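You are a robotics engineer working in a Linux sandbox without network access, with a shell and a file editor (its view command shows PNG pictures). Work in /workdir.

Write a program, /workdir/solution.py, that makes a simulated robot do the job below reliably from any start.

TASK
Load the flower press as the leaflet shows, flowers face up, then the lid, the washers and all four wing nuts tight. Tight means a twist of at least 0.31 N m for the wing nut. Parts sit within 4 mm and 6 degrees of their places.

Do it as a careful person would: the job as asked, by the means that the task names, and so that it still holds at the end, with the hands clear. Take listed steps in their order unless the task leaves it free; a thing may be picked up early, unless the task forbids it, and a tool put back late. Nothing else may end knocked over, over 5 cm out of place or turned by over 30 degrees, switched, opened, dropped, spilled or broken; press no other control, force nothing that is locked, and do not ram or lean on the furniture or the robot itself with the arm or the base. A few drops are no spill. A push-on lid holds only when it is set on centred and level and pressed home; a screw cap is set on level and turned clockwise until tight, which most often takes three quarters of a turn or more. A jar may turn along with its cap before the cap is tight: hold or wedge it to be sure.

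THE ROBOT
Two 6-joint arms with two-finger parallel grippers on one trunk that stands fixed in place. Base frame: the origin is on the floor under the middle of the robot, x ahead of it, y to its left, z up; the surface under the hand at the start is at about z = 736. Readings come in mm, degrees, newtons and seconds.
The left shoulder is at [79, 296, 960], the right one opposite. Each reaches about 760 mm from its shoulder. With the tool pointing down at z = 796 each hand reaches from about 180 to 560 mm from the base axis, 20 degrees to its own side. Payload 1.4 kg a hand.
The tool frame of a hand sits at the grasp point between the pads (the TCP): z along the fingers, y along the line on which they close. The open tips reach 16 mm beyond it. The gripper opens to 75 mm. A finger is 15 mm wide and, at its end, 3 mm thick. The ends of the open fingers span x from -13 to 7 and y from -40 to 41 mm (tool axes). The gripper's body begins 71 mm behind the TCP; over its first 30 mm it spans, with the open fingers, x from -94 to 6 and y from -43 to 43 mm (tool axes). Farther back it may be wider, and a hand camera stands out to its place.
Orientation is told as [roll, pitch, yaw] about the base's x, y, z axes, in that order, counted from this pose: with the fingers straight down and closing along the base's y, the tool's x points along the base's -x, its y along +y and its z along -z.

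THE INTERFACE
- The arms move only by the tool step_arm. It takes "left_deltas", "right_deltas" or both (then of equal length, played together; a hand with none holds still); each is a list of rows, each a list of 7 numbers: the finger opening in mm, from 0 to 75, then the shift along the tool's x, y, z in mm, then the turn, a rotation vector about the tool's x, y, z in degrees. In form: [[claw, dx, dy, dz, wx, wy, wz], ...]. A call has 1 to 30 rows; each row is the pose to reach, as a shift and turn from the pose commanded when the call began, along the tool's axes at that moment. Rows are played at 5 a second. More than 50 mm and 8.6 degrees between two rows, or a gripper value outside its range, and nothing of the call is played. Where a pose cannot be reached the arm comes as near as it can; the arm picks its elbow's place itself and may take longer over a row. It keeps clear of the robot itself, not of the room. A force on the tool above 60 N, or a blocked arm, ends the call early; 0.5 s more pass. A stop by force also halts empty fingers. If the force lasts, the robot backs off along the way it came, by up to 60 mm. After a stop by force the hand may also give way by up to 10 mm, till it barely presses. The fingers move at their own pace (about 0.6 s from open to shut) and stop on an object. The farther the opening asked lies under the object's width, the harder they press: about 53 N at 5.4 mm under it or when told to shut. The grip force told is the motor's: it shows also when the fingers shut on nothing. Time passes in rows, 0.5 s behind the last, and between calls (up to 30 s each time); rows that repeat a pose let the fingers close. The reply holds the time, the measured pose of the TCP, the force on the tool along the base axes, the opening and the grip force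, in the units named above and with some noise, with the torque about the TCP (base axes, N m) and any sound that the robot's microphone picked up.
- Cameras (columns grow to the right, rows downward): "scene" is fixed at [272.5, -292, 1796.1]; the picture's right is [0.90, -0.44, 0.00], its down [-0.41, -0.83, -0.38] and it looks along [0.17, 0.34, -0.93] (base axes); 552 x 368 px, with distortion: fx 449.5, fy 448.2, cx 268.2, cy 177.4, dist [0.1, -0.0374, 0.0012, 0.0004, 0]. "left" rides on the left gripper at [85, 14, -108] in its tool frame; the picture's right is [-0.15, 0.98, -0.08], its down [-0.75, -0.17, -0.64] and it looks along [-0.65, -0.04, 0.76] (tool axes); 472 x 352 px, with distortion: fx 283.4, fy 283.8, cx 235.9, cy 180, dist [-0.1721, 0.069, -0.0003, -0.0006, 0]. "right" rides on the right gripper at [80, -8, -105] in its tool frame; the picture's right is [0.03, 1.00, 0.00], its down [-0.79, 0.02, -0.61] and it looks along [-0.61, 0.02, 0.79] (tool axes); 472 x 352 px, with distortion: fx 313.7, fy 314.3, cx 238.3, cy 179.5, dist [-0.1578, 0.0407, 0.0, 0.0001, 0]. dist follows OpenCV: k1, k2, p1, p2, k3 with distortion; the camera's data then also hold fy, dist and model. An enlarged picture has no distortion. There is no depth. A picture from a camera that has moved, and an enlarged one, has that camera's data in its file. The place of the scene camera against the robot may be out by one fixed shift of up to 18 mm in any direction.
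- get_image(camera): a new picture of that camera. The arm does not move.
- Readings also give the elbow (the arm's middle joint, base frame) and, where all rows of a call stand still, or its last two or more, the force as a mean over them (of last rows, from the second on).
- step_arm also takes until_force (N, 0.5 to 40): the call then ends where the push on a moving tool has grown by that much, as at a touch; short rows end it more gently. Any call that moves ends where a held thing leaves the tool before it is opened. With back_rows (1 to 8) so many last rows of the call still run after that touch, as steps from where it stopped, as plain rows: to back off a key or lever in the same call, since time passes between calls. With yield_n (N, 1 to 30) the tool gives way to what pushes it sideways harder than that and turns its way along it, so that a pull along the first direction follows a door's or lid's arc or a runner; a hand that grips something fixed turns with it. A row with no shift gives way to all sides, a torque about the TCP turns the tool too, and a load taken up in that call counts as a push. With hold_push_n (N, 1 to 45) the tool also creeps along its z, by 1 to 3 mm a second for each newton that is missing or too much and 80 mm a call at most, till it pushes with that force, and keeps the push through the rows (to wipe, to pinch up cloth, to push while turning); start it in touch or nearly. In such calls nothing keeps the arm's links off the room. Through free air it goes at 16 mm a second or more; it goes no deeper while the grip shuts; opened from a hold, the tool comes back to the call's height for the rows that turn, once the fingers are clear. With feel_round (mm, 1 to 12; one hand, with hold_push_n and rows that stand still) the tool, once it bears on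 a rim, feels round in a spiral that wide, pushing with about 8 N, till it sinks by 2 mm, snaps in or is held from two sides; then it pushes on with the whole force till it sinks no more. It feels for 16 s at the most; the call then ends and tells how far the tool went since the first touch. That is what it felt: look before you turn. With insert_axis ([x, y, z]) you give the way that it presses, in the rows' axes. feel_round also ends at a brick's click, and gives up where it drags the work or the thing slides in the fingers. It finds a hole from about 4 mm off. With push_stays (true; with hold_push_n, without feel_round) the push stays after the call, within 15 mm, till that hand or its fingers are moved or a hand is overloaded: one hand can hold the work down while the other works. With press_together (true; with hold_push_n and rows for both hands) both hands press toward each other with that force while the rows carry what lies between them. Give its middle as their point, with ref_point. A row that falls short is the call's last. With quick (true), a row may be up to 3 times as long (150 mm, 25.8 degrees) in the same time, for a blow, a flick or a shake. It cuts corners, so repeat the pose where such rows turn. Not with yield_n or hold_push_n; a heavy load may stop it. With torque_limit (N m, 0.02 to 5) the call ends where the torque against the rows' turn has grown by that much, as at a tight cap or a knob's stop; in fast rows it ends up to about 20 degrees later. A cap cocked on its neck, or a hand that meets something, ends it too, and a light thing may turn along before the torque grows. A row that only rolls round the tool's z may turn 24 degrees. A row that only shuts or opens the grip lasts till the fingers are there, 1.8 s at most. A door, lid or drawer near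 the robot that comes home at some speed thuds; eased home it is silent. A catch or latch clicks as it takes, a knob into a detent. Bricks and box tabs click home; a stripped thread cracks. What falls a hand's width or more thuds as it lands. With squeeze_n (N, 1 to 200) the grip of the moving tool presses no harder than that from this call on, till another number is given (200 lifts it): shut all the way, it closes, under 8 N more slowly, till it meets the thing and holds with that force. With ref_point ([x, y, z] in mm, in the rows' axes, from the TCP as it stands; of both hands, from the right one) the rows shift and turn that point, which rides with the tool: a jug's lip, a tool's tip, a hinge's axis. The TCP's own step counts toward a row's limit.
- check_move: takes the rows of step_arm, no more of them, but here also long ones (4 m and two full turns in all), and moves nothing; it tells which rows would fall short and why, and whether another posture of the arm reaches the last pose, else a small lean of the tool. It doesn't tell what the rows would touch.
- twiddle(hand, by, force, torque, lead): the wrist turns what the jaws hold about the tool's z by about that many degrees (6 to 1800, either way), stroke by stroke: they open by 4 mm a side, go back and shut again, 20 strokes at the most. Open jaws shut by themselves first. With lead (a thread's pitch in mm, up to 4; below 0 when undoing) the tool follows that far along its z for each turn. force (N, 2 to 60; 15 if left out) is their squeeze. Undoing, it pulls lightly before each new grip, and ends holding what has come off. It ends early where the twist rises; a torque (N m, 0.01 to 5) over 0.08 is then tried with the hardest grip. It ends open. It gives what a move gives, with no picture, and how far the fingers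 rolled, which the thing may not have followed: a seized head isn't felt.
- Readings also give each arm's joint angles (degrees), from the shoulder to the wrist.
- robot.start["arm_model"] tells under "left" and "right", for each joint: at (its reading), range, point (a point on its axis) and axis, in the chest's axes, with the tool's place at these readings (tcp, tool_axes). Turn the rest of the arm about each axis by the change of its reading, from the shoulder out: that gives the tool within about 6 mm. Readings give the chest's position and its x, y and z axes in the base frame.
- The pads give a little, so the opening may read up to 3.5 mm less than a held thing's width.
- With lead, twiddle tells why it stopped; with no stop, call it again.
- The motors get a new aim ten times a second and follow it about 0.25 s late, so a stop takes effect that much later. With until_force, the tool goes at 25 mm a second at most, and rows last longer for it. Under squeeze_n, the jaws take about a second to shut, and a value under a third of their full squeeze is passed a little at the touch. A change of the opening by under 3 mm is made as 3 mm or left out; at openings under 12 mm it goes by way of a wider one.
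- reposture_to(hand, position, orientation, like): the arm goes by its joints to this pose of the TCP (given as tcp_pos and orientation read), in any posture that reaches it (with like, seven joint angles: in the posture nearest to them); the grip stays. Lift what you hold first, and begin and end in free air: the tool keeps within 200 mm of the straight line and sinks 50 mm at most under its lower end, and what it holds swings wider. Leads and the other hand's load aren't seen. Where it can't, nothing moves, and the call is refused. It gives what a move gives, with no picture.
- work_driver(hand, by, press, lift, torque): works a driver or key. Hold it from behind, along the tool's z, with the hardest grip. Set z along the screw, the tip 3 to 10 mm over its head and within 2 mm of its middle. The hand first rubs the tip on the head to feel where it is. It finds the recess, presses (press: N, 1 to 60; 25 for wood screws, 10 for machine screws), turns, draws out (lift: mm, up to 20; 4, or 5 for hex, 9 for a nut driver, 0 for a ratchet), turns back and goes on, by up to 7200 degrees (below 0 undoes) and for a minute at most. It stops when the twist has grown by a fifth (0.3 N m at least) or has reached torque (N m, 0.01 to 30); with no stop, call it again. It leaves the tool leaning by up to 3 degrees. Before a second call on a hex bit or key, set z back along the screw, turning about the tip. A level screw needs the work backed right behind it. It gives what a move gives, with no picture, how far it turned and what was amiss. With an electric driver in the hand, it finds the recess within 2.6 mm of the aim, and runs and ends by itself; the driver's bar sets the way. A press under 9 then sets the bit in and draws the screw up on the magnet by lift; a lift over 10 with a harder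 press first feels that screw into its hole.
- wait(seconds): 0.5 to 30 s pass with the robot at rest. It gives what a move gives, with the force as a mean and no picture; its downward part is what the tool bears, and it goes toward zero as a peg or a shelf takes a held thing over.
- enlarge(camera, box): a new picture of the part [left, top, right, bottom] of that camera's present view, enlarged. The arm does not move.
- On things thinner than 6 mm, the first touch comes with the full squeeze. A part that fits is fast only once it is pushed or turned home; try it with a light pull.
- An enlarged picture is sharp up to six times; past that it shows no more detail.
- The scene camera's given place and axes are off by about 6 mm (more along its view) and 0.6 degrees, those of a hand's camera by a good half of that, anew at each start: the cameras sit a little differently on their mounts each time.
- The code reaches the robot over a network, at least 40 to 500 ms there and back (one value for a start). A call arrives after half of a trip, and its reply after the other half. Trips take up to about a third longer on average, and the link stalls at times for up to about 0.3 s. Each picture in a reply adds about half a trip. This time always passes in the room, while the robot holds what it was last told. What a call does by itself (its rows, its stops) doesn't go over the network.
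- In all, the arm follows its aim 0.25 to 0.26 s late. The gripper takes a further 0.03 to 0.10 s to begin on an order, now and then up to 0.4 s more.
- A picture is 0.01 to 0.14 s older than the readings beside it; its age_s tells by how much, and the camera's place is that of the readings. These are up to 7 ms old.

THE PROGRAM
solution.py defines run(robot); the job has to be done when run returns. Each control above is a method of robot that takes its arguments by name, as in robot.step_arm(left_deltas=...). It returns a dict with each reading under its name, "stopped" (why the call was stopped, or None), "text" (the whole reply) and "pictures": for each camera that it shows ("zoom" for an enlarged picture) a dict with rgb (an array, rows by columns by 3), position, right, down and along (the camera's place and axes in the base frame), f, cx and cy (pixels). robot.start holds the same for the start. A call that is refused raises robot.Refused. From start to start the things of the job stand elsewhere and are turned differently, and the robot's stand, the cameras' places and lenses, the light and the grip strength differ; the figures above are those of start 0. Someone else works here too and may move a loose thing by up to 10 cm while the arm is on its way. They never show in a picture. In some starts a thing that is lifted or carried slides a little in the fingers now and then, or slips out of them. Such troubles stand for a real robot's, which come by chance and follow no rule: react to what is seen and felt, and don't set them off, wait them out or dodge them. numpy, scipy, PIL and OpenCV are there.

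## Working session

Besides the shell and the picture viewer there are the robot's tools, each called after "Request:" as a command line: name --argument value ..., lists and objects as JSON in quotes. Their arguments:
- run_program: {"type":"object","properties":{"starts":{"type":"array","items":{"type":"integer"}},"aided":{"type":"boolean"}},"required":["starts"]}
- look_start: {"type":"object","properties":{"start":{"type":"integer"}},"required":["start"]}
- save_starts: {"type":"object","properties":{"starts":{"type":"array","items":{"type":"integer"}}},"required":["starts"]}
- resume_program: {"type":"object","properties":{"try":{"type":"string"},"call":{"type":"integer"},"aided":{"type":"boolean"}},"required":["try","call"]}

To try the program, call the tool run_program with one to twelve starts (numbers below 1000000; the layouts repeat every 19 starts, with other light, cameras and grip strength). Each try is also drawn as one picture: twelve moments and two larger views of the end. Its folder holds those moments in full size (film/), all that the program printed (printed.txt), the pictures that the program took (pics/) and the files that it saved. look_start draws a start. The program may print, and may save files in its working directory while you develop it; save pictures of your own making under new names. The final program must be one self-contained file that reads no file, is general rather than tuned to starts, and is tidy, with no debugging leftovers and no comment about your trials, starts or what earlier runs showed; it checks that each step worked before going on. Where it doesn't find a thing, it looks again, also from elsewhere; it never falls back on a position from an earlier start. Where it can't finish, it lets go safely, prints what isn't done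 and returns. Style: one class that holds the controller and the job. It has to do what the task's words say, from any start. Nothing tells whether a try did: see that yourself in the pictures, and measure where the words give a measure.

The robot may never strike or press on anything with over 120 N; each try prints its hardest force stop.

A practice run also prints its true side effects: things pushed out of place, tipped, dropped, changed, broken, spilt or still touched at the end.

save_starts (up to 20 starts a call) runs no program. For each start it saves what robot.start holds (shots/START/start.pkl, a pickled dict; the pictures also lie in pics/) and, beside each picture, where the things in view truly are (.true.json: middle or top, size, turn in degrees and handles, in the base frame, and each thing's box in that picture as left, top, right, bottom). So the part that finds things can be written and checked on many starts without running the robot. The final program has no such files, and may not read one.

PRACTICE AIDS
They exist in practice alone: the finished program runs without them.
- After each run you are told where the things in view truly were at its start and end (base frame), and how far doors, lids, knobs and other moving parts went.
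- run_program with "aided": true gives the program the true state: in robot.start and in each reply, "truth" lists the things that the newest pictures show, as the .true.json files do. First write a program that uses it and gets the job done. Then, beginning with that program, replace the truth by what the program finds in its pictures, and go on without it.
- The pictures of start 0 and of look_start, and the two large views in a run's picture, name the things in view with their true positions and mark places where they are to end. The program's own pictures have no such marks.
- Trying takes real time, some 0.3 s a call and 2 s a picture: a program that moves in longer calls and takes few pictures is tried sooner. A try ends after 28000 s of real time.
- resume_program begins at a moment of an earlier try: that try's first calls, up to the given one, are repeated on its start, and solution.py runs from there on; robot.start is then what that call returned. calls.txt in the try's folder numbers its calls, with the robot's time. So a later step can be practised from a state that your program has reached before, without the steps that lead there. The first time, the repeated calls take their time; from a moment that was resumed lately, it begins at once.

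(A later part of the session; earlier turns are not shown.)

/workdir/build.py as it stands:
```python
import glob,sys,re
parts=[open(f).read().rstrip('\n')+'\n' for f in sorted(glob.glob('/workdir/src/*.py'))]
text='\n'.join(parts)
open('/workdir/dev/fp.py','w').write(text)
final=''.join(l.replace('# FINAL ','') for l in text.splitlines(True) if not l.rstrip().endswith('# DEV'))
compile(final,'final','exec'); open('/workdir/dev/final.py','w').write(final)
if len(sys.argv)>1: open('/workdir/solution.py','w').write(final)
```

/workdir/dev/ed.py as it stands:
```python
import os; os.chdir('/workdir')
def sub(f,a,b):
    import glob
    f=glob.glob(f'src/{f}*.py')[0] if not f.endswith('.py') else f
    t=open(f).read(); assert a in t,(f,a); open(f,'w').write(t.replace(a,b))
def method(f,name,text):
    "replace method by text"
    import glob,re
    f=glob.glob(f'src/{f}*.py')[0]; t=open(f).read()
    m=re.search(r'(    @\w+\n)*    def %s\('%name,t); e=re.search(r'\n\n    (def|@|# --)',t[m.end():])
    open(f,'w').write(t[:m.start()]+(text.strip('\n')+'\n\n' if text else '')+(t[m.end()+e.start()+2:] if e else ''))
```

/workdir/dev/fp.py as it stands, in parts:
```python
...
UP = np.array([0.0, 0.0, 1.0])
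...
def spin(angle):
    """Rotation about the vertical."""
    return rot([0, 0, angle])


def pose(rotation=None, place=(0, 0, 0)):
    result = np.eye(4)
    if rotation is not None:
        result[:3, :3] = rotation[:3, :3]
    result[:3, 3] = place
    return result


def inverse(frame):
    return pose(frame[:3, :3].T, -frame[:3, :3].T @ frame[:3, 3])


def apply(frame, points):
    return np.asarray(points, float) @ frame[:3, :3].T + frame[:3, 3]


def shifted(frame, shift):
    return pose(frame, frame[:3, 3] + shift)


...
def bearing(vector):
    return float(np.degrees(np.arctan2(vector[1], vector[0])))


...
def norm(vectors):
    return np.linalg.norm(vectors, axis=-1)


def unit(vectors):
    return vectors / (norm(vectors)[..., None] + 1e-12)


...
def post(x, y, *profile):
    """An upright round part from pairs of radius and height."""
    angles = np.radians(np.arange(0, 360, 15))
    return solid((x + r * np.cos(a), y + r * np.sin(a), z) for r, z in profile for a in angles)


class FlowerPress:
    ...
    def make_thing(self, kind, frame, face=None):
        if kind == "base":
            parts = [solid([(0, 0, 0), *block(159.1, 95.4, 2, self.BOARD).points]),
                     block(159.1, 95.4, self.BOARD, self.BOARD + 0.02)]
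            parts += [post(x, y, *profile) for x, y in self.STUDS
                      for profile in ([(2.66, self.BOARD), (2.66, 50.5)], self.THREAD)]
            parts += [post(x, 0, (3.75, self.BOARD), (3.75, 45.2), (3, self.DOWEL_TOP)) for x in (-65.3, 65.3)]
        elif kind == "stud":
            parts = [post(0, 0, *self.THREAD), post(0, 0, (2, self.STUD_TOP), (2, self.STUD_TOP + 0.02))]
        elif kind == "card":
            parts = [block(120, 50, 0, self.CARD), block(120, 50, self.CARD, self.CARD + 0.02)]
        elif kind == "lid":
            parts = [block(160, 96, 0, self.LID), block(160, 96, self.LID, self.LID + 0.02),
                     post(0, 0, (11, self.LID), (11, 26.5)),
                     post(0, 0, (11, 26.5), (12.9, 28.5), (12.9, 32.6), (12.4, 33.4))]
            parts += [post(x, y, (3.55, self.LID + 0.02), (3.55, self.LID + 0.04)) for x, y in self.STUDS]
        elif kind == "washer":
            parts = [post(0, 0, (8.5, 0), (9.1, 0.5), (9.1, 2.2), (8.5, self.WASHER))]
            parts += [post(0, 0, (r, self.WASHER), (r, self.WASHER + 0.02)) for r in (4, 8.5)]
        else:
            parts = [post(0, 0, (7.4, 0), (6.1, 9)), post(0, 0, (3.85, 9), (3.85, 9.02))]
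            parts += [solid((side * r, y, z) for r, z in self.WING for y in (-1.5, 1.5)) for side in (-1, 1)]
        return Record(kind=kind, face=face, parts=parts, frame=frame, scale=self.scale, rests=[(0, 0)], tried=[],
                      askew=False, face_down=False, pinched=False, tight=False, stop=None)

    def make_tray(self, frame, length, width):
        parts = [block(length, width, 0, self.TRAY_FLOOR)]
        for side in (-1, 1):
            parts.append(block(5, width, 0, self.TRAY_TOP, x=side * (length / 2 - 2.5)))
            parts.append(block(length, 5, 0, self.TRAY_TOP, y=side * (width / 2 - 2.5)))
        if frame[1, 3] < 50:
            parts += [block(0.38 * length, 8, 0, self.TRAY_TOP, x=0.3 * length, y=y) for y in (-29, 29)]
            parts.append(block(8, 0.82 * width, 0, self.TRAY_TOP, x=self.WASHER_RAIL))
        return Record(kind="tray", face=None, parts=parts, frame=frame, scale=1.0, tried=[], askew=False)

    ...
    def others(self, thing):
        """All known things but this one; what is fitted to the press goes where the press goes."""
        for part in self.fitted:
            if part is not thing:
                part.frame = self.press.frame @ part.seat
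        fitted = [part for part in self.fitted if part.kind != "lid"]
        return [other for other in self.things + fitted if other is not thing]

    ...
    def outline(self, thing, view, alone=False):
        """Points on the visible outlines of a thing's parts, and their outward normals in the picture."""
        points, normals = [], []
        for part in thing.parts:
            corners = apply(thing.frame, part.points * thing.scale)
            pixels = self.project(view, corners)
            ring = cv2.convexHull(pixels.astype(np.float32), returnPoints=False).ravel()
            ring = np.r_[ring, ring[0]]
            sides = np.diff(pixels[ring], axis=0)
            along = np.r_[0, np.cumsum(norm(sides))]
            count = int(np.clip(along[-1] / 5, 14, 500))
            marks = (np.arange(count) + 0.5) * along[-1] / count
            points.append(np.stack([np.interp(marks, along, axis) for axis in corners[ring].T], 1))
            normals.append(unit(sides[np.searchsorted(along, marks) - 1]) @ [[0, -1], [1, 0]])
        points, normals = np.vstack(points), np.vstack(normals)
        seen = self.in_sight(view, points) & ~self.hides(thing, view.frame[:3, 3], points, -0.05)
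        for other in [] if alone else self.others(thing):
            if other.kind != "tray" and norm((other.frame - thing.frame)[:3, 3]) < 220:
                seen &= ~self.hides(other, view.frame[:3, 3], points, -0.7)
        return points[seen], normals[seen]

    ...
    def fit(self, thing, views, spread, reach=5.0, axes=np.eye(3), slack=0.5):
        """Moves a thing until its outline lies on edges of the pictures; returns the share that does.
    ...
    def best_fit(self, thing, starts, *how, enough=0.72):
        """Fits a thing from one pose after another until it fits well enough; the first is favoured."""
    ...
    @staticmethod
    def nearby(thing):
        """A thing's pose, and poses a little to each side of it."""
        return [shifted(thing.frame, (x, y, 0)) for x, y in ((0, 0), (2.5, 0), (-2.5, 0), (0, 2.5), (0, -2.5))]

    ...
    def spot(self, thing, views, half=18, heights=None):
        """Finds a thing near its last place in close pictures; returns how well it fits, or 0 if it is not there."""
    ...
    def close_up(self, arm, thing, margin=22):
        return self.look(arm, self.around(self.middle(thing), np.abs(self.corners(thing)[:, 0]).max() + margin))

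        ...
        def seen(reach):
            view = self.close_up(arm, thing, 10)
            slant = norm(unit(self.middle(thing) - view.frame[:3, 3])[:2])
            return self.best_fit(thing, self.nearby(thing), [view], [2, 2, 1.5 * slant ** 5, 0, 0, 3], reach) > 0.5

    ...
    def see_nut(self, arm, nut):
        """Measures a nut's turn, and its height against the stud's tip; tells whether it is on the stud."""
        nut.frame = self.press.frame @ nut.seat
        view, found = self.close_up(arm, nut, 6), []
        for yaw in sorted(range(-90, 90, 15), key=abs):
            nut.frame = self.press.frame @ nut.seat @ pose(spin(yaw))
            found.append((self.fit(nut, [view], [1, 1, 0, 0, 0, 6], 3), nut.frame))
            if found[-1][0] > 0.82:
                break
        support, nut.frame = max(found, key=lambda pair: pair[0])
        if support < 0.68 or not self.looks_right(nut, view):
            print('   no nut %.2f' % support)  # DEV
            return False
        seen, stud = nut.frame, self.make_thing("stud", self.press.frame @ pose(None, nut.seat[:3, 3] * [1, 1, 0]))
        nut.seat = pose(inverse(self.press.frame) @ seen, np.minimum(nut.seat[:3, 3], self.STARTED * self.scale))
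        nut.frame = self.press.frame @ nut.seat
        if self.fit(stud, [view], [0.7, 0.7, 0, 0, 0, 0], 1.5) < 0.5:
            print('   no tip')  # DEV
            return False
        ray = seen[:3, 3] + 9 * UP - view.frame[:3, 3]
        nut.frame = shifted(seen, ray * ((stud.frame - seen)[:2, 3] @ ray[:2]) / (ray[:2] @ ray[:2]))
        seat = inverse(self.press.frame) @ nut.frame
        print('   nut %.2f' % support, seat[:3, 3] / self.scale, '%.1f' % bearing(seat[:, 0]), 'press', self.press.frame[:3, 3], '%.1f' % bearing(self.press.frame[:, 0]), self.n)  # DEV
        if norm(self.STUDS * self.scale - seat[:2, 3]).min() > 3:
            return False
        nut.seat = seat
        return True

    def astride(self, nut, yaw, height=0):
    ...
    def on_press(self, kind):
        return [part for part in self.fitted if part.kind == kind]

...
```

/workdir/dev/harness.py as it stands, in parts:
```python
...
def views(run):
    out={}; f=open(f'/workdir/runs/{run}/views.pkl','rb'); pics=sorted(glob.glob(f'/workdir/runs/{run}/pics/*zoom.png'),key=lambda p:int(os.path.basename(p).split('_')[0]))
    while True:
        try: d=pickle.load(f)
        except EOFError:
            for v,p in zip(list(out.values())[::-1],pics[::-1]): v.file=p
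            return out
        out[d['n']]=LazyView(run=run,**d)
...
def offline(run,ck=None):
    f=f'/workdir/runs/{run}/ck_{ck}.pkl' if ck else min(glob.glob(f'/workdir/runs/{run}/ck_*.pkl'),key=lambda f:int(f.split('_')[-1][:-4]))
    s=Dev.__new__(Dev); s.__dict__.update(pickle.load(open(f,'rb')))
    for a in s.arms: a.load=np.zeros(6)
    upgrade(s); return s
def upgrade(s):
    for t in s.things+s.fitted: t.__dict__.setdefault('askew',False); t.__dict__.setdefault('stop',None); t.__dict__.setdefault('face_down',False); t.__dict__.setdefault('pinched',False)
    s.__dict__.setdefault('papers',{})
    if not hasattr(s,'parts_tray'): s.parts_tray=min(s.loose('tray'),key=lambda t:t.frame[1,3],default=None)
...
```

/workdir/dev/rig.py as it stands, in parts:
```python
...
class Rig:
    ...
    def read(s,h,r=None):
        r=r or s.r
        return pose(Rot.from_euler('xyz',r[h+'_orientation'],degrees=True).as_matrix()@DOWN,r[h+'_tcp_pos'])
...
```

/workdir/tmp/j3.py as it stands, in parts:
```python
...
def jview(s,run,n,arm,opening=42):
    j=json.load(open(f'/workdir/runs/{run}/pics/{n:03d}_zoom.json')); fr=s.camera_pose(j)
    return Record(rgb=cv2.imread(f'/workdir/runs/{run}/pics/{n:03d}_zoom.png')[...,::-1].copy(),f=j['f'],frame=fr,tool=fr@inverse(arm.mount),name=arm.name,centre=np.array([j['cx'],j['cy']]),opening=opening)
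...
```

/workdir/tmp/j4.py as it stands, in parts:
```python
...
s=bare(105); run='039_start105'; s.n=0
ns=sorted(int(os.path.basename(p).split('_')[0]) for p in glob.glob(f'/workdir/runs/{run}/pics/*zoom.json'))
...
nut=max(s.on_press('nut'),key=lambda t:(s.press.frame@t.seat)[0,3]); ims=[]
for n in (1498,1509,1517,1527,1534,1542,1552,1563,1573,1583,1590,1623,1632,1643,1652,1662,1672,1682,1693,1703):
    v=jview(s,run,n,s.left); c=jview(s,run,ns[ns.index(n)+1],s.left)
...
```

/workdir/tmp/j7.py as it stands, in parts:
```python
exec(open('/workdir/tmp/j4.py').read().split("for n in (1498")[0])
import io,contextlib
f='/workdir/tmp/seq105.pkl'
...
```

```bash
cd /workdir && python3 - <<'E'
import sys
sys.path.insert(0,'/workdir/dev')
from ed import *
sub('85','''        seen, stud = nut.frame, self.make_thing("stud", self.press.frame @ pose(None, nut.seat[:3, 3] * [1, 1, 0]))
        nut.seat = pose(inverse(self.press.frame) @ seen, np.minimum(nut.seat[:3, 3], self.STARTED * self.scale))
        nut.frame = self.press.frame @ nut.seat
        if self.fit(stud, [view], [0.7, 0.7, 0, 0, 0, 0], 1.5) < 0.5:
            print('   no tip')  # DEV
            return False
        ray = seen[:3, 3] + 9 * UP - view.frame[:3, 3]
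        nut.frame = shifted(seen, ray * ((stud.frame - seen)[:2, 3] @ ray[:2]) / (ray[:2] @ ray[:2]))
        seat = inverse(self.press.frame) @ nut.frame
        print('   nut %.2f' % support, seat[:3, 3] / self.scale, '%.1f' % bearing(seat[:, 0]), 'press', self.press.frame[:3, 3], '%.1f' % bearing(self.press.frame[:, 0]), self.n)  # DEV
        if norm(self.STUDS * self.scale - seat[:2, 3]).min() > 3:
            return False
        nut.seat = seat
        return True
''','''        last, seen = nut.seat, inverse(self.press.frame) @ nut.frame
        tips = [self.see_tip(nut, view, seen, height * self.scale) for height in np.arange(59, 66, 1.5)]
        support, seat = max(tips, key=lambda pair: pair[0])
        self.tips = tips  # DEV
        print('   nut %.2f' % support, seat[:3, 3] / self.scale, '%.1f' % bearing(seat[:, 0]), 'press', self.press.frame[:3, 3], '%.1f' % bearing(self.press.frame[:, 0]), self.n)  # DEV
        nut.seat = seat if support > 0.5 else pose(seen, last[:3, 3])
        nut.frame = self.press.frame @ nut.seat
        return support > 0.5

    def see_tip(self, nut, view, seen, height):
        """How well a stud's tip fits the hole of a nut seen at about a height, and the nut's seat that follows."""
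        ray = seen[:3, 3] + 9 * UP - apply(inverse(self.press.frame), view.frame[:3, 3])
        nut.seat = shifted(seen, ray * (height - seen[2, 3]) / ray[2])
        nut.frame = self.press.frame @ nut.seat
        stud = self.make_thing("stud", shifted(nut.frame, -height * UP))
        support = self.fit(stud, [view], [0.4, 0.4, 0, 0, 0, 0], 1.0)
        axis = apply(inverse(self.press.frame), stud.frame[:3, 3])[:2]
        seat = shifted(seen, ray * ((axis - seen[:2, 3]) @ ray[:2]) / (ray[:2] @ ray[:2]))
        plausible = norm(self.STUDS * self.scale - axis).min() < 4.5 and abs(seat[2, 3] - height) < 1.5
        return plausible * (support - norm(axis - seat[:2, 3]) / 5), seat
''')
E
python3 build.py; python3 tmp/j7.py 0.984
cat > tmp/j8.py <<'E'
import sys,re,io,contextlib; sys.path.insert(0,'/workdir/dev')
from harness import *
rng=np.random.default_rng(0)
for run in sys.argv[2:]:
    V=views(run); ck=max(int(f.split('_')[-1][:-4]) for f in glob.glob(f'/workdir/runs/{run}/ck_*.pkl')); s=offline(run,ck)
    t=open(f'/workdir/runs/{run}/log.txt').read(); D=[]; bad=[]; sup=[]
    for m in re.finditer(r'   nut (\S+) \[([^\]]*)\] (\S+) press \[([^\]]*)\] (\S+) (\d+)',t):
        seat=np.array(m[2].split(),float); n=int(m[6])
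        s.press.frame=pose(spin(float(m[5])),np.array(m[4].split(),float)+rng.normal(size=3)*float(sys.argv[1]))
        nut=min(s.on_press('nut'),key=lambda u:norm(u.seat[:2,3]-seat[:2])); nut.seat=pose(spin(float(m[3])),seat*s.scale)
        s.close_up=lambda *a:V[n]
        with contextlib.redirect_stdout(io.StringIO()): ok=s.see_nut(s.left,nut)
        d=nut.seat[2,3]/s.scale-seat[2]; D.append(d); sup.append(max(x[0] for x in s.tips))
        if not ok or abs(d)>0.7: bad.append((n,bool(ok),float(seat[2]),round(float(d),1),'slant %.0f'%np.degrees(np.arcsin(norm(unit(nut.frame[:3,3]-V[n].frame[:3,3])[:2]))),' '.join('%.2f@%.1f'%(a,b[2,3]/s.scale) for a,b in s.tips)))
        V[n].__dict__.pop('rgb',None); V[n].__dict__.pop('tone',None)
    print(run,len(D),'sd %.2f'%np.std(D),np.percentile(sup,[0,5,50]),*bad,sep='\n   ' if bad else ' ')
E
(OMP_NUM_THREADS=1 python3 tmp/j8.py 0 034_start38 034_start39 034_start40 034_start43 > tmp/a.txt &  OMP_NUM_THREADS=1 python3 tmp/j8.py 0 034_start46 034_start47 034_start48 034_start50 > tmp/b.txt; wait); cat tmp/a.txt tmp/b.txt
```

```text
0 (0, 0) 65.1/1.1 64.7/1.2 64.2/1.0 63.7/1.3 63.2/1.3 62.6/1.3 62.4/0.7 62.5/0.6 62.4/0.7 62.4/0.7 62.5/0.7 62.6/0.7 62.5/0.7 62.4/0.7 62.4/0.8 62.5/0.8 62.4/0.8 62.5/0.7 62.3/0.8 62.4/0.7 62.6/0.9 62.5/1.0 62.5/1.0 62.5/0.9 62.5/1.0 62.6/1.0 62.6/1.0
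3 (0, 0) 65.2/1.2 64.8/1.3 64.2/0.9 63.7/1.3 63.3/1.3 62.7/1.4 62.5/0.4 62.7/0.3 62.6/0.3 62.5/0.3 62.6/0.3 62.7/0.3 62.7/0.3 62.6/0.3 62.6/0.3 62.6/0.4 62.6/0.4 62.6/0.4 62.5/0.4 62.5/0.6 62.7/0.6 62.6/1.0 62.6/1.0 62.7/0.9 62.7/1.0 62.7/0.9 62.7/1.0
-3 (0, 0) 65.0/1.3 64.6/1.3 64.1/1.5 63.5/1.5 62.9/1.5 62.4/1.4 62.2/1.4 62.4/1.1 62.3/1.3 62.2/1.5 62.3/1.2 62.4/1.2 62.4/1.2 62.4/1.2 62.3/1.5 62.3/1.6 62.3/1.5 62.2/1.6 62.2/1.5 62.2/1.3 62.5/1.3 62.3/1.3 62.3/1.3 62.4/1.3 62.4/1.2 62.4/1.3 62.4/1.4
0 (-1, 1) 65.1/1.1 64.7/1.2 64.2/1.0 63.7/1.3 63.2/1.3 62.6/1.3 62.4/0.7 62.5/0.6 62.4/0.7 62.4/0.7 62.5/0.7 62.6/0.7 62.5/0.7 62.4/0.7 62.4/0.8 62.5/0.8 62.4/0.8 62.5/0.7 62.3/0.8 62.4/0.7 62.6/0.9 62.5/1.0 62.5/1.0 62.5/0.9 62.5/1.0 62.6/1.0 62.6/1.0
0 (1, -1) 65.1/1.1 64.7/1.2 64.2/1.0 63.7/1.3 63.2/1.3 62.6/1.3 62.4/0.7 62.5/0.6 62.4/0.7 62.4/0.7 62.5/0.7 62.6/0.7 62.5/0.7 62.4/0.7 62.4/0.8 62.5/0.8 62.4/0.8 62.5/0.7 62.3/0.8 62.4/0.7 62.6/0.9 62.5/1.0 62.5/1.0 62.5/0.9 62.5/1.0 62.6/1.0 62.6/1.0
034_start38 69 sd 0.04 [0.94 0.95 0.96]
034_start39 77 sd 0.05 [0.91 0.92 0.95]
034_start40 94 sd 0.04 [0.92 0.93 0.96]
034_start43 73 sd 0.04 [0.92 0.93 0.96]
034_start46
   84
   sd 1.59
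   [0.79 0.85 0.96]
   (946, True, 66.4, -6.3, 'slant 23', '0.87@60.1 0.87@60.2 0.00@60.3 0.80@62.0 0.00@66.5')
   (990, True, 66.58, -5.3, 'slant 23', '0.00@60.7 0.82@60.7 0.83@61.3 0.81@62.4 0.00@66.7')
   (1028, True, 66.45, -4.2, 'slant 24', '0.84@60.4 0.81@60.6 0.85@60.6 0.85@62.2 0.00@66.6')
   (1061, True, 66.45, -6.1, 'slant 23', '0.85@60.3 0.80@60.5 0.78@60.7 0.81@62.2 0.00@66.6')
   (1067, True, 66.73, -4.8, 'slant 31', '0.00@58.9 0.79@61.9 0.79@61.9 0.77@63.1 0.00@66.7')
   (1077, True, 66.63, -5.3, 'slant 31', '0.00@58.6 0.79@61.3 0.86@61.3 0.76@63.1 0.00@66.6')
   (1211, True, 66.72, -4.8, 'slant 31', '0.00@59.1 0.83@61.9 0.82@62.0 0.80@63.0 0.00@66.7')
   (1354, True, 66.91, -5.5, 'slant 30', '0.82@59.3 0.84@61.4 0.88@61.4 0.79@63.3 0.70@65.0')
   (1499, True, 66.91, -3.6, 'slant 30', '0.00@58.8 0.81@61.5 0.82@61.6 0.82@63.3 0.66@64.7')
034_start47
   85
   sd 1.62
   [0.8  0.85 0.96]
   (1076, True, 66.63, -5.7, 'slant 22', '0.00@60.9 0.84@60.9 0.84@61.0 0.00@61.9 0.00@66.8')
   (1145, True, 66.64, -5.8, 'slant 22', '0.00@60.7 0.86@60.9 0.84@61.1 0.00@61.8 0.00@66.8')
   (1182, True, 66.57, -5.9, 'slant 21', '0.00@60.6 0.85@60.7 0.83@60.8 0.00@61.3 0.00@66.7')
   (1279, True, 66.66, -5.6, 'slant 22', '0.00@60.9 0.80@61.1 0.80@61.2 0.00@61.2 0.00@66.8')
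   (1285, True, 66.75, -5.2, 'slant 30', '0.00@58.2 0.85@61.5 0.81@61.9 0.82@62.9 0.00@66.7')
   (1435, True, 66.83, -5.2, 'slant 29', '0.00@58.3 0.85@61.7 0.84@61.8 0.84@62.9 0.00@66.8')
   (1572, True, 66.91, -5.6, 'slant 30', '0.00@58.9 0.84@61.3 0.80@61.6 0.74@63.3 0.00@66.9')
   (1722, True, 66.91, -5.7, 'slant 29', '0.77@58.9 0.84@61.2 0.83@61.3 0.77@63.1 0.00@66.9')
034_start48 73 sd 0.04 [0.91 0.94 0.96]
034_start50 79 sd 0.04 [0.92 0.94 0.96]
```

```bash
cd /workdir && python3 - <<'E'
import sys
sys.path.insert(0,'/workdir/dev')
from ed import *
sub('85','''for height in np.arange(59, 66, 1.5)]
        support, seat = max(tips, key=lambda pair: pair[0])
''','''for height in np.arange(59, 67, 1.5)]
        support, seat = max(tips, key=lambda pair: pair[0] - abs(pair[1] - last)[2, 3] / 200)
''')
E
python3 build.py
cat > tmp/j9.py <<'E'
exec(open('/workdir/tmp/j4.py').read().split("for n in (1498")[0])
nut=[u for u in s.on_press('nut') if u.seat[0,3]>0 and u.seat[1,3]>0][0]
for n in [m for m in ns if 1725<=m<1790]:
    v=jview(s,run,n,s.left)
    if v.f>400: continue
    c=jview(s,run,ns[ns.index(n)+1],s.left)
    if n==1725: s.spot(s.press,[v],40)
    for k in range(5): s.fit(s.press,[v],[3,3,4,2,2,2],6)
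    keep=s.press.frame; lev=pose(spin(bearing(keep[:,0])),keep[:3,3]); T=lev@inverse(keep)
    for w in (v,c): w.frame=T@w.frame; w.tool=T@w.tool
    s.press.frame=lev
    print(n,'hand',apply(inverse(lev),apply(v.tool,[0,0,18.5]))/s.scale,end='')
    s.close_up=lambda *a:c
    s.see_nut(s.left,nut); s.press.frame=keep
E
python3 tmp/j9.py 0.984 | cut -c1-90
(OMP_NUM_THREADS=1 python3 tmp/j8.py 0.8 034_start38 034_start39 034_start40 034_start43 033_start23 033_start26 033_start30 033_start31 > tmp/a.txt 2>&1 &  OMP_NUM_THREADS=1 python3 tmp/j8.py 0.8 034_start46 034_start47 034_start48 034_start50 033_start33 033_start34 033_start35 033_start36 033_start37 > tmp/b.txt 2>&1; wait); cat tmp/a.txt tmp/b.txt
```

```text
1725 hand [55.95 30.59 87.74]   nut 0.97 [52.56 29.59 65.05] -16.9 press [365.49 -31.28 74
1736 hand [56.19 29.02 88.93]   nut 0.98 [52.46 29.48 64.66] -18.4 press [366.01 -31.59 74
1745 hand [55.64 30.07 85.32]   nut 0.92 [52.49 29.56 64.1 ] -19.2 press [365.53 -31.23 74
1758 hand [55.79 28.15 86.29]   nut 0.96 [52.46 29.6  63.64] -17.8 press [365.66 -31.57 74
1767 hand [55.75 28.2  86.88]   nut 0.97 [52.44 29.77 63.34] -15.8 press [365.35 -31.6  74
1778 hand [56.39 28.69 85.56]   nut 0.95 [52.57 29.66 62.59] -35.7 press [365.83 -31.1  74
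1789 hand [55.18 28.29 84.16]   nut 0.96 [52.04 29.99 62.12] -36.3 press [365.24 -31.05 74
034_start38 69 sd 0.10 [0.94 0.95 0.97]
034_start39 77 sd 0.10 [0.9  0.92 0.95]
034_start40 94 sd 0.11 [0.92 0.94 0.96]
034_start43 73 sd 0.10 [0.91 0.93 0.96]
033_start23
   65
   sd 0.69
   [0.85 0.93 0.96]
   (1516, True, 65.15, -5.5, 'slant 22', '0.83@58.8 0.85@59.6 0.75@61.4 0.00@61.4 0.75@65.1 -0.00@66.5')
033_start26 66 sd 0.13 [0.91 0.92 0.95]
033_start30 61 sd 0.10 [0.9  0.92 0.95]
033_start31 64 sd 0.08 [0.91 0.93 0.96]
034_start46
   84
   sd 1.52
   [0.   0.83 0.96]
   (946, True, 66.4, -6.2, 'slant 23', '0.88@60.2 0.86@60.3 0.00@60.5 0.79@62.1 0.00@66.6 -0.00@66.5')
   (990, True, 66.58, -4.2, 'slant 23', '0.00@60.8 0.81@60.9 0.80@60.9 0.80@62.4 0.00@66.7 -0.00@66.5')
   (1028, True, 66.45, -4.3, 'slant 24', '0.85@60.3 0.84@60.5 0.83@60.6 0.85@62.1 0.00@66.5 0.00@66.5')
   (1061, True, 66.45, -6.1, 'slant 23', '0.85@60.4 0.78@60.6 0.80@60.7 0.81@62.2 0.00@66.6 -0.00@66.5')
   (1067, False, 66.73, 0.0, 'slant 31', '0.00@58.7 0.00@61.8 0.00@61.9 0.00@63.0 0.00@66.6 -0.00@66.5')
   (1077, True, 66.63, -5.4, 'slant 31', '0.00@58.8 0.85@61.2 0.82@61.5 0.76@63.1 0.00@66.6 -0.00@66.5')
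   (1211, True, 66.72, -4.9, 'slant 31', '0.76@58.9 0.83@61.8 0.83@61.9 0.78@63.0 0.00@66.7 0.00@66.5')
   (1221, True, 66.53, -3.4, 'slant 31', '0.69@58.9 0.77@60.8 0.79@62.5 0.81@63.1 0.00@66.6 0.00@66.5')
   (1354, True, 66.91, -5.4, 'slant 30', '0.82@59.6 0.85@61.4 0.88@61.5 0.79@63.4 0.70@65.1 -0.00@66.5')
   (1499, True, 66.91, -3.5, 'slant 30', '0.00@59.0 0.82@61.6 0.82@61.7 0.82@63.4 0.69@64.2 -0.00@66.5')
034_start47
   85
   sd 1.61
   [0.74 0.84 0.96]
   (1076, True, 66.63, -5.5, 'slant 22', '0.00@60.9 0.84@61.0 0.84@61.1 0.80@62.1 0.00@66.8 -0.00@66.5')
   (1145, True, 66.64, -5.8, 'slant 22', '0.00@60.7 0.86@60.9 0.84@61.1 0.00@61.7 0.00@66.8 -0.00@66.5')
   (1182, True, 66.57, -7.4, 'slant 21', '0.85@59.1 0.84@59.2 0.00@59.2 0.00@61.5 0.69@63.8 -0.00@66.5')
   (1279, True, 66.66, -5.7, 'slant 22', '0.00@60.8 0.81@61.0 0.79@61.1 0.00@61.2 0.00@66.7 -0.00@66.5')
   (1285, True, 66.75, -3.9, 'slant 30', '0.00@58.2 0.00@61.7 0.00@61.7 0.82@62.8 0.00@66.7 -0.00@66.5')
   (1421, True, 60.56, -3.0, 'slant 29', '0.80@57.6 0.57@60.3 0.00@64.1 0.79@64.1 0.74@64.9 -0.00@66.5')
   (1435, True, 66.83, -5.0, 'slant 29', '0.00@58.2 0.86@61.7 0.88@61.8 0.84@62.8 0.00@66.8 -0.00@66.5')
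   (1572, True, 66.91, -3.6, 'slant 30', '0.00@58.9 0.00@61.3 0.00@61.5 0.74@63.3 0.00@66.9 0.00@66.5')
   (1722, True, 66.91, -5.6, 'slant 29', '0.77@58.9 0.84@61.3 0.79@61.6 0.78@63.2 0.00@66.9 -0.00@66.5')
034_start48 73 sd 0.11 [0.91 0.94 0.96]
034_start50
   79
   sd 0.19
   [0.74 0.93 0.96]
   (1950, True, 59.43, 1.5, 'slant 42', '0.00@57.5 0.74@61.0 0.72@61.1 0.00@63.6 0.00@65.0 -0.00@66.5')
033_start33
   63
   sd 0.18
   [0.93 0.94 0.97]
   (1578, True, 64.03, 1.1, 'slant 29', '0.81@58.6 0.79@61.5 0.75@61.7 0.72@63.4 0.98@65.2 -0.00@66.5')
033_start34 71 sd 0.12 [0.91 0.95 0.96]
033_start35 71 sd 0.11 [0.89 0.93 0.96]
033_start36
   68
   sd 0.19
   [0.78 0.94 0.96]
   (1650, True, 62.9, -1.3, 'slant 29', '0.69@58.9 0.74@61.3 0.78@61.6 0.74@62.1 0.74@65.5 -0.00@66.5')
033_start37
   78
   sd 0.15
   [0.8  0.93 0.96]
   (1270, True, 63.09, -0.9, 'slant 28', '0.71@57.8 0.79@61.3 0.80@62.2 0.80@62.2 0.65@66.2 -0.00@66.5')
```

```bash
cd /workdir && python3 - <<'E'
import sys
sys.path.insert(0,'/workdir/dev')
from ed import *
sub('85','''        nut.seat = shifted(seen, ray * (height - seen[2, 3]) / ray[2])
        nut.frame = self.press.frame @ nut.seat
        stud = self.make_thing("stud", shifted(nut.frame, -height * UP))
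        support = self.fit(stud, [view], [0.4, 0.4, 0, 0, 0, 0], 1.0)
        axis = apply(inverse(self.press.frame), stud.frame[:3, 3])[:2]
''','''        tip = self.make_thing("tip", self.press.frame @ shifted(seen, ray * (height - seen[2, 3]) / ray[2] - height * UP))
        nut.frame, tip.screens = shifted(tip.frame, UP * min(height, self.STARTED * self.scale)), [nut]
        support = self.fit(tip, [view], [0.4, 0.4, 0, 0, 0, 0], 1.0)
        axis = apply(inverse(self.press.frame), tip.frame[:3, 3])[:2]
'''.replace('''        tip = self.make_thing("tip", self.press.frame @ shifted(seen, ray * (height - seen[2, 3]) / ray[2] - height * UP))
''','''        foot = shifted(seen, ray * (height - seen[2, 3]) / ray[2] - height * UP)
        tip = self.make_thing("tip", self.press.frame @ foot)
'''))
sub('35','''        elif kind == "stud":
            parts = [post(0, 0, *self.THREAD), post(0, 0, (2, self.STUD_TOP), (2, self.STUD_TOP + 0.02))]
''','''        elif kind in ("stud", "tip"):
            profile = self.THREAD if kind == "stud" else [(3, 67), *self.THREAD[1:]]
            parts = [post(0, 0, *profile), post(0, 0, (2, self.STUD_TOP), (2, self.STUD_TOP + 0.02))]
''')
sub('35','''askew=False, face_down=False, pinched=False, tight=False, stop=None)''','''screens=None, askew=False, face_down=False, pinched=False, tight=False, stop=None)''')
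sub('35','''tried=[], askew=False)''','''tried=[], screens=None, askew=False)''')
sub('50','''for other in [] if alone else self.others(thing):''','''for other in [] if alone else thing.screens or self.others(thing):''')
E
sed -i "s/t.__dict__.setdefault('pinched',False)/t.__dict__.setdefault('pinched',False); t.__dict__.setdefault('screens',None)/" dev/harness.py
python3 build.py; python3 tmp/j7.py 0.984 | cut -c1-150
(OMP_NUM_THREADS=1 python3 tmp/j8.py 0.8 034_start38 034_start39 034_start40 034_start43 033_start23 033_start26 033_start30 033_start31 > tmp/a.txt 2>&1 &  OMP_NUM_THREADS=1 python3 tmp/j8.py 0.8 034_start46 034_start47 034_start48 034_start50 033_start33 033_start34 033_start35 033_start36 033_start37 > tmp/b.txt 2>&1; wait); cat tmp/a.txt tmp/b.txt
```

```text
0 (0, 0) 65.1/1.1 64.7/1.2 64.2/1.0 63.6/1.3 63.2/1.3 62.6/1.3 62.4/0.7 62.5/0.6 62.4/0.7 62.4/0.7 62.5/0.7 62.6/0.7 62.5/0.7 62.4/0.7 62.5/0.8 62.4/0
3 (0, 0) 65.2/1.2 64.8/1.3 64.2/0.9 63.7/1.3 63.3/1.3 62.7/1.4 62.5/0.4 62.7/0.3 62.6/0.3 62.5/0.3 62.6/0.3 62.7/0.3 62.7/0.3 62.6/0.3 62.6/0.3 62.5/0
-3 (0, 0) 65.0/1.3 64.6/1.3 64.1/1.5 63.5/1.5 62.9/1.5 62.4/1.4 62.2/1.4 62.4/1.1 62.3/1.3 62.3/1.5 62.3/1.2 62.4/1.2 62.4/1.3 62.3/1.2 62.3/1.5 62.3/
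0 (-1, 1) 65.1/1.1 64.7/1.2 64.2/1.0 63.6/1.3 63.2/1.3 62.6/1.3 62.4/0.7 62.5/0.6 62.4/0.7 62.4/0.7 62.5/0.7 62.6/0.7 62.5/0.7 62.4/0.7 62.5/0.8 62.4/
0 (1, -1) 65.1/1.1 64.7/1.2 64.2/1.0 63.6/1.3 63.2/1.3 62.6/1.3 62.4/0.7 62.5/0.6 62.4/0.7 62.4/0.7 62.5/0.7 62.6/0.7 62.5/0.7 62.4/0.7 62.5/0.8 62.4/
034_start38 69 sd 0.10 [0.94 0.95 0.97]
034_start39 77 sd 0.11 [0.91 0.92 0.95]
034_start40 94 sd 0.11 [0.92 0.94 0.96]
034_start43 73 sd 0.10 [0.91 0.94 0.96]
033_start23
   65
   sd 0.77
   [0.85 0.93 0.96]
   (1516, True, 65.15, -6.2, 'slant 22', '0.85@59.0 0.84@59.7 0.75@61.4 0.00@61.5 0.75@65.1 0.68@66.4')
033_start26 66 sd 0.13 [0.92 0.92 0.95]
033_start30 61 sd 0.10 [0.9  0.92 0.95]
033_start31 64 sd 0.09 [0.93 0.93 0.96]
034_start46 84 sd 0.12 [0.93 0.94 0.96]
034_start47
   85
   sd 0.86
   [0.8  0.94 0.96]
   (1182, True, 66.57, -7.4, 'slant 21', '0.84@59.1 0.84@59.2 0.00@59.2 0.00@61.5 0.69@63.8 0.00@69.1')
   (1421, True, 60.56, -3.0, 'slant 29', '0.80@57.6 0.51@59.6 0.00@63.9 0.79@64.1 0.77@65.0 0.75@65.2')
034_start48 73 sd 0.10 [0.91 0.94 0.96]
034_start50
   79
   sd 0.20
   [0.75 0.93 0.96]
   (1950, True, 59.43, 1.6, 'slant 42', '0.00@57.5 0.75@61.0 0.72@61.1 0.00@63.7 0.00@65.0 0.00@67.1')
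033_start33
   63
   sd 0.18
   [0.94 0.94 0.97]
   (1578, True, 64.03, 1.1, 'slant 29', '0.82@58.5 0.83@61.6 0.76@61.7 0.76@63.3 0.98@65.2 0.98@65.2')
033_start34 71 sd 0.13 [0.91 0.95 0.96]
033_start35 71 sd 0.11 [0.89 0.93 0.96]
033_start36
   68
   sd 0.19
   [0.79 0.94 0.96]
   (1650, True, 62.9, -1.3, 'slant 29', '0.70@58.7 0.76@61.6 0.79@61.6 0.00@61.8 0.74@65.5 0.76@65.9')
033_start37
   78
   sd 0.14
   [0.81 0.93 0.96]
   (1270, True, 63.09, -0.9, 'slant 28', '0.72@57.9 0.79@61.3 0.81@62.2 0.80@62.2 0.65@66.2 0.64@66.4')
```

```bash
cd /workdir && python3 - <<'E'
import sys
sys.path.insert(0,'/workdir/dev')
from ed import *
sub('85','''[2, 3] / 200)''','''[2, 3] / 80)''')
sub('85','''        view, found = self.close_up(arm, nut, 6), []
        for yaw in sorted(range(-90, 90, 15), key=abs):
            nut.frame = self.press.frame @ nut.seat @ pose(spin(yaw))
            found.append((self.fit(nut, [view], [1, 1, 0, 0, 0, 6], 3), nut.frame))
            if found[-1][0] > 0.82:
                break
        support, nut.frame = max(found, key=lambda pair: pair[0])
''','''        view, spread = self.close_up(arm, nut, 6), [1, 1, 0, 0, 0, 6]
        starts = [nut.frame @ pose(spin(yaw)) for yaw in sorted(range(-90, 90, 15), key=abs)]
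        self.best_fit(nut, starts, [view], spread, 3, enough=0.84)
        support = self.best_fit(nut, self.nearby(nut, 1.2), [view], spread, 2, enough=0.88)
''')
sub('50','''    def nearby(thing):
        """A thing's pose, and poses a little to each side of it."""
        return [shifted(thing.frame, (x, y, 0)) for x, y in ((0, 0), (2.5, 0), (-2.5, 0), (0, 2.5), (0, -2.5))]''','''    def nearby(thing, step=2.5):
        """A thing's pose, and poses a little to each side of it."""
        return [shifted(thing.frame, (x, y, 0)) for x, y in ((0, 0), (step, 0), (-step, 0), (0, step), (0, -step))]''')
E
sed -i 's/if not ok or abs(d)>0.7:/Y.append(wrap(bearing(nut.seat[:,0])-float(m[3]),180))\n        if not ok or abs(d)>0.7:/; s/D=\[\]; /D=[]; Y=[]; /; s/np.percentile(sup,\[0,5,50\])/np.percentile(sup,[0,5,50]),np.percentile(np.abs(Y),[50,95,100])/' tmp/j8.py
python3 build.py; python3 tmp/j7.py 0.984 | cut -c1-150
(OMP_NUM_THREADS=1 python3 tmp/j8.py 0.8 034_start38 034_start39 034_start40 034_start43 033_start23 033_start26 033_start30 033_start31 > tmp/a.txt 2>&1 &  OMP_NUM_THREADS=1 python3 tmp/j8.py 0.8 034_start46 034_start47 034_start48 034_start50 033_start33 033_start34 033_start35 033_start36 033_start37 > tmp/b.txt 2>&1; wait); cat tmp/a.txt tmp/b.txt
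```

```text
0 (0, 0) 65.1/1.1 64.7/1.2 64.2/1.0 63.6/1.3 63.1/1.2 62.6/1.3 62.4/0.7 62.5/0.6 62.4/0.7 62.4/0.7 62.5/0.7 62.6/0.7 62.5/0.7 62.4/0.7 62.5/0.8 62.4/0
3 (0, 0) 65.2/1.2 64.8/1.3 64.2/0.9 63.7/1.3 63.2/1.3 62.7/1.4 62.5/0.4 62.7/0.3 62.6/0.3 62.6/0.3 62.6/0.3 62.7/0.3 62.7/0.3 62.6/0.3 62.6/0.3 62.5/0
-3 (0, 0) 65.0/1.3 64.6/1.3 64.1/1.5 63.5/1.5 62.8/1.5 62.4/1.4 62.2/1.4 62.4/1.1 62.3/1.3 62.3/1.5 62.3/1.2 62.4/1.2 62.4/1.3 62.4/1.2 62.3/1.5 62.3/
0 (-1, 1) 65.1/1.1 64.7/1.2 64.2/1.0 63.6/1.3 63.1/1.2 62.6/1.3 62.4/0.7 62.5/0.6 62.4/0.7 62.4/0.7 62.5/0.7 62.6/0.7 62.5/0.7 62.4/0.7 62.5/0.8 62.4/
0 (1, -1) 65.1/1.1 64.7/1.2 64.2/1.0 63.6/1.3 63.1/1.2 62.6/1.3 62.4/0.7 62.5/0.6 62.4/0.7 62.4/0.7 62.5/0.7 62.6/0.7 62.5/0.7 62.4/0.7 62.5/0.8 62.4/
034_start38 69 sd 0.09 [0.94 0.95 0.97] [0.07 0.29 0.47]
034_start39 77 sd 0.10 [0.91 0.92 0.95] [0.04 0.14 0.7 ]
034_start40 94 sd 0.10 [0.92 0.93 0.96] [ 0.06  0.78 10.44]
034_start43 73 sd 0.10 [0.91 0.93 0.96] [0.05 0.14 0.22]
033_start23 65 sd 0.12 [0.93 0.93 0.96] [0.05 0.16 1.18]
033_start26 66 sd 0.12 [0.92 0.92 0.95] [0.06 0.18 1.05]
033_start30 61 sd 0.09 [0.9  0.92 0.95] [0.05 0.17 0.39]
033_start31 64 sd 0.08 [0.92 0.93 0.96] [0.05 0.21 0.34]
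034_start46 84 sd 0.11 [0.93 0.93 0.96] [0.06 0.23 3.34]
034_start47
   85
   sd 0.92
   [0.81 0.94 0.97]
   [0.05 0.22 1.74]
   (1182, True, 66.57, -8.5, 'slant 20', '0.81@58.0 0.00@58.1 0.00@60.3 0.00@61.5 0.65@65.5 0.00@68.5')
034_start48 73 sd 0.10 [0.92 0.94 0.96] [0.04 0.17 0.27]
034_start50 79 sd 0.09 [0.92 0.93 0.96] [0.07 0.27 0.58]
033_start33
   63
   sd 0.18
   [0.94 0.94 0.97]
   [0.04 0.12 0.15]
   (1578, True, 64.03, 1.1, 'slant 29', '0.82@58.5 0.83@61.6 0.76@61.7 0.77@63.3 0.97@65.2 0.97@65.2')
033_start34 71 sd 0.11 [0.91 0.95 0.96] [0.07 0.4  0.51]
033_start35 71 sd 0.10 [0.89 0.93 0.96] [0.06 0.51 0.86]
033_start36 68 sd 0.11 [0.94 0.95 0.96] [0.07 0.25 0.31]
033_start37 78 sd 0.10 [0.91 0.94 0.96] [0.05 0.17 0.27]
```

```bash
cd /workdir && grep -n "DEV" src/70_arrange.py src/60_hands.py | cut -c1-170; grep -n -A34 "def drag" src/70_arrange.py
```

```text
src/70_arrange.py:47:                print('  dragged', gap(tools[-1], self.hand(arm)))  # DEV
src/70_arrange.py:140:        print('measure', support, self.scale, self.press.scale, self.press.frame[:3, 3] - self.table * UP)  # DEV
src/60_hands.py:102:        print('grasp', thing.kind, self.middle(thing), best and (best.arm.name, best.hold, best.claw, '%.1f' % least))  # DEV
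src/60_hands.py:128:            print('   settled', gap(goal(), self.hand(arm)), arm.q)  # DEV
src/60_hands.py:151:        print('  seized', self.opening(arm), gap(self.hand(arm), self.grasp_pose(thing, *thing.tried[-1])))  # DEV
src/60_hands.py:208:        print('draw', '%.1f' % _, way, tool is not None and (bearing(-tool[:, 0]), lean(tool)))  # DEV
src/60_hands.py:227:        print('  pinched', card.width)  # DEV
src/60_hands.py:240:        print('   held %.2f %d' % (support, self.tries), gap(inverse(tool) @ thing.frame, thing.grip), self.opening(arm))  # DEV
src/60_hands.py:348:        print('  berth', tilt, '%.1f' % drop(tilt), rank, *[(c, t[:3, 3], bearing(-t[:, 0])) for c, t in [min(choices, key=lambda pair: pair[0])]])  #
22:    def drag(self, thing, goal):
23-        """Clears the way, then slides a thing toward a goal for as far as one grasp allows."""
24-        def reached(arm, grip):
25-            return [*(self.solve(arm, frame @ inverse(grip))[1] > 3 for frame in route), False].index(False)
26-
27-        def in_way(nut):
28-            room = [self.outside(ghost, self.middle(nut)) for ghost in (thing, *swept[1:])]
29-            cramped = room[-1] < 45 + lean(nut.frame) / 2 and None not in nut.tried
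30-            return room[0] > 0 and (min(room[1:]) < 32 or cramped)
31-
32-        route = self.route(thing, goal)
33-        swept = [Record(parts=thing.parts, scale=thing.scale, frame=frame) for frame in route]
34-        for _ in range(10):
35-            for nut in sorted(filter(in_way, self.loose("nut")), key=lambda nut: len(nut.tried))[:1]:
36-                self.set_aside(nut, swept)
37-        grasp = self.choose_grasp(thing, lambda arm, _, grip: len(route) - reached(arm, grip))
38-        thing.tried.append(grasp and grasp.hold)
39-        if grasp and self.seize(thing, grasp):
40-            arm = grasp.arm
41-            steps = route[:max(1, reached(arm, thing.grip))]
42-            level = [shifted(frame, UP * (thing.frame - frame)[2, 3]) for frame in steps]
43-            tools = [frame @ inverse(thing.grip) for frame in level]
44-            self.move(arm, *tools, step=8)
45-            for _ in range(3):
46-                short = gap(tools[-1], self.hand(arm))[:2]
47-                print('  dragged', gap(tools[-1], self.hand(arm)))  # DEV
48-                if norm(short) > 8 and self.opening(arm) > thing.width / 2:
49-                    arm.load[:2] += np.clip(0.15 * short, -5, 5)
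50-                    self.move(arm, tools[-1], step=8)
51-            arm.load = np.zeros(6)
52-            self.relocate(thing, self.hand(arm) @ thing.grip)
53-            self.let_go(arm)
54-            thing.tried = []
55-
56-    def relocate(self, thing, frame):
```

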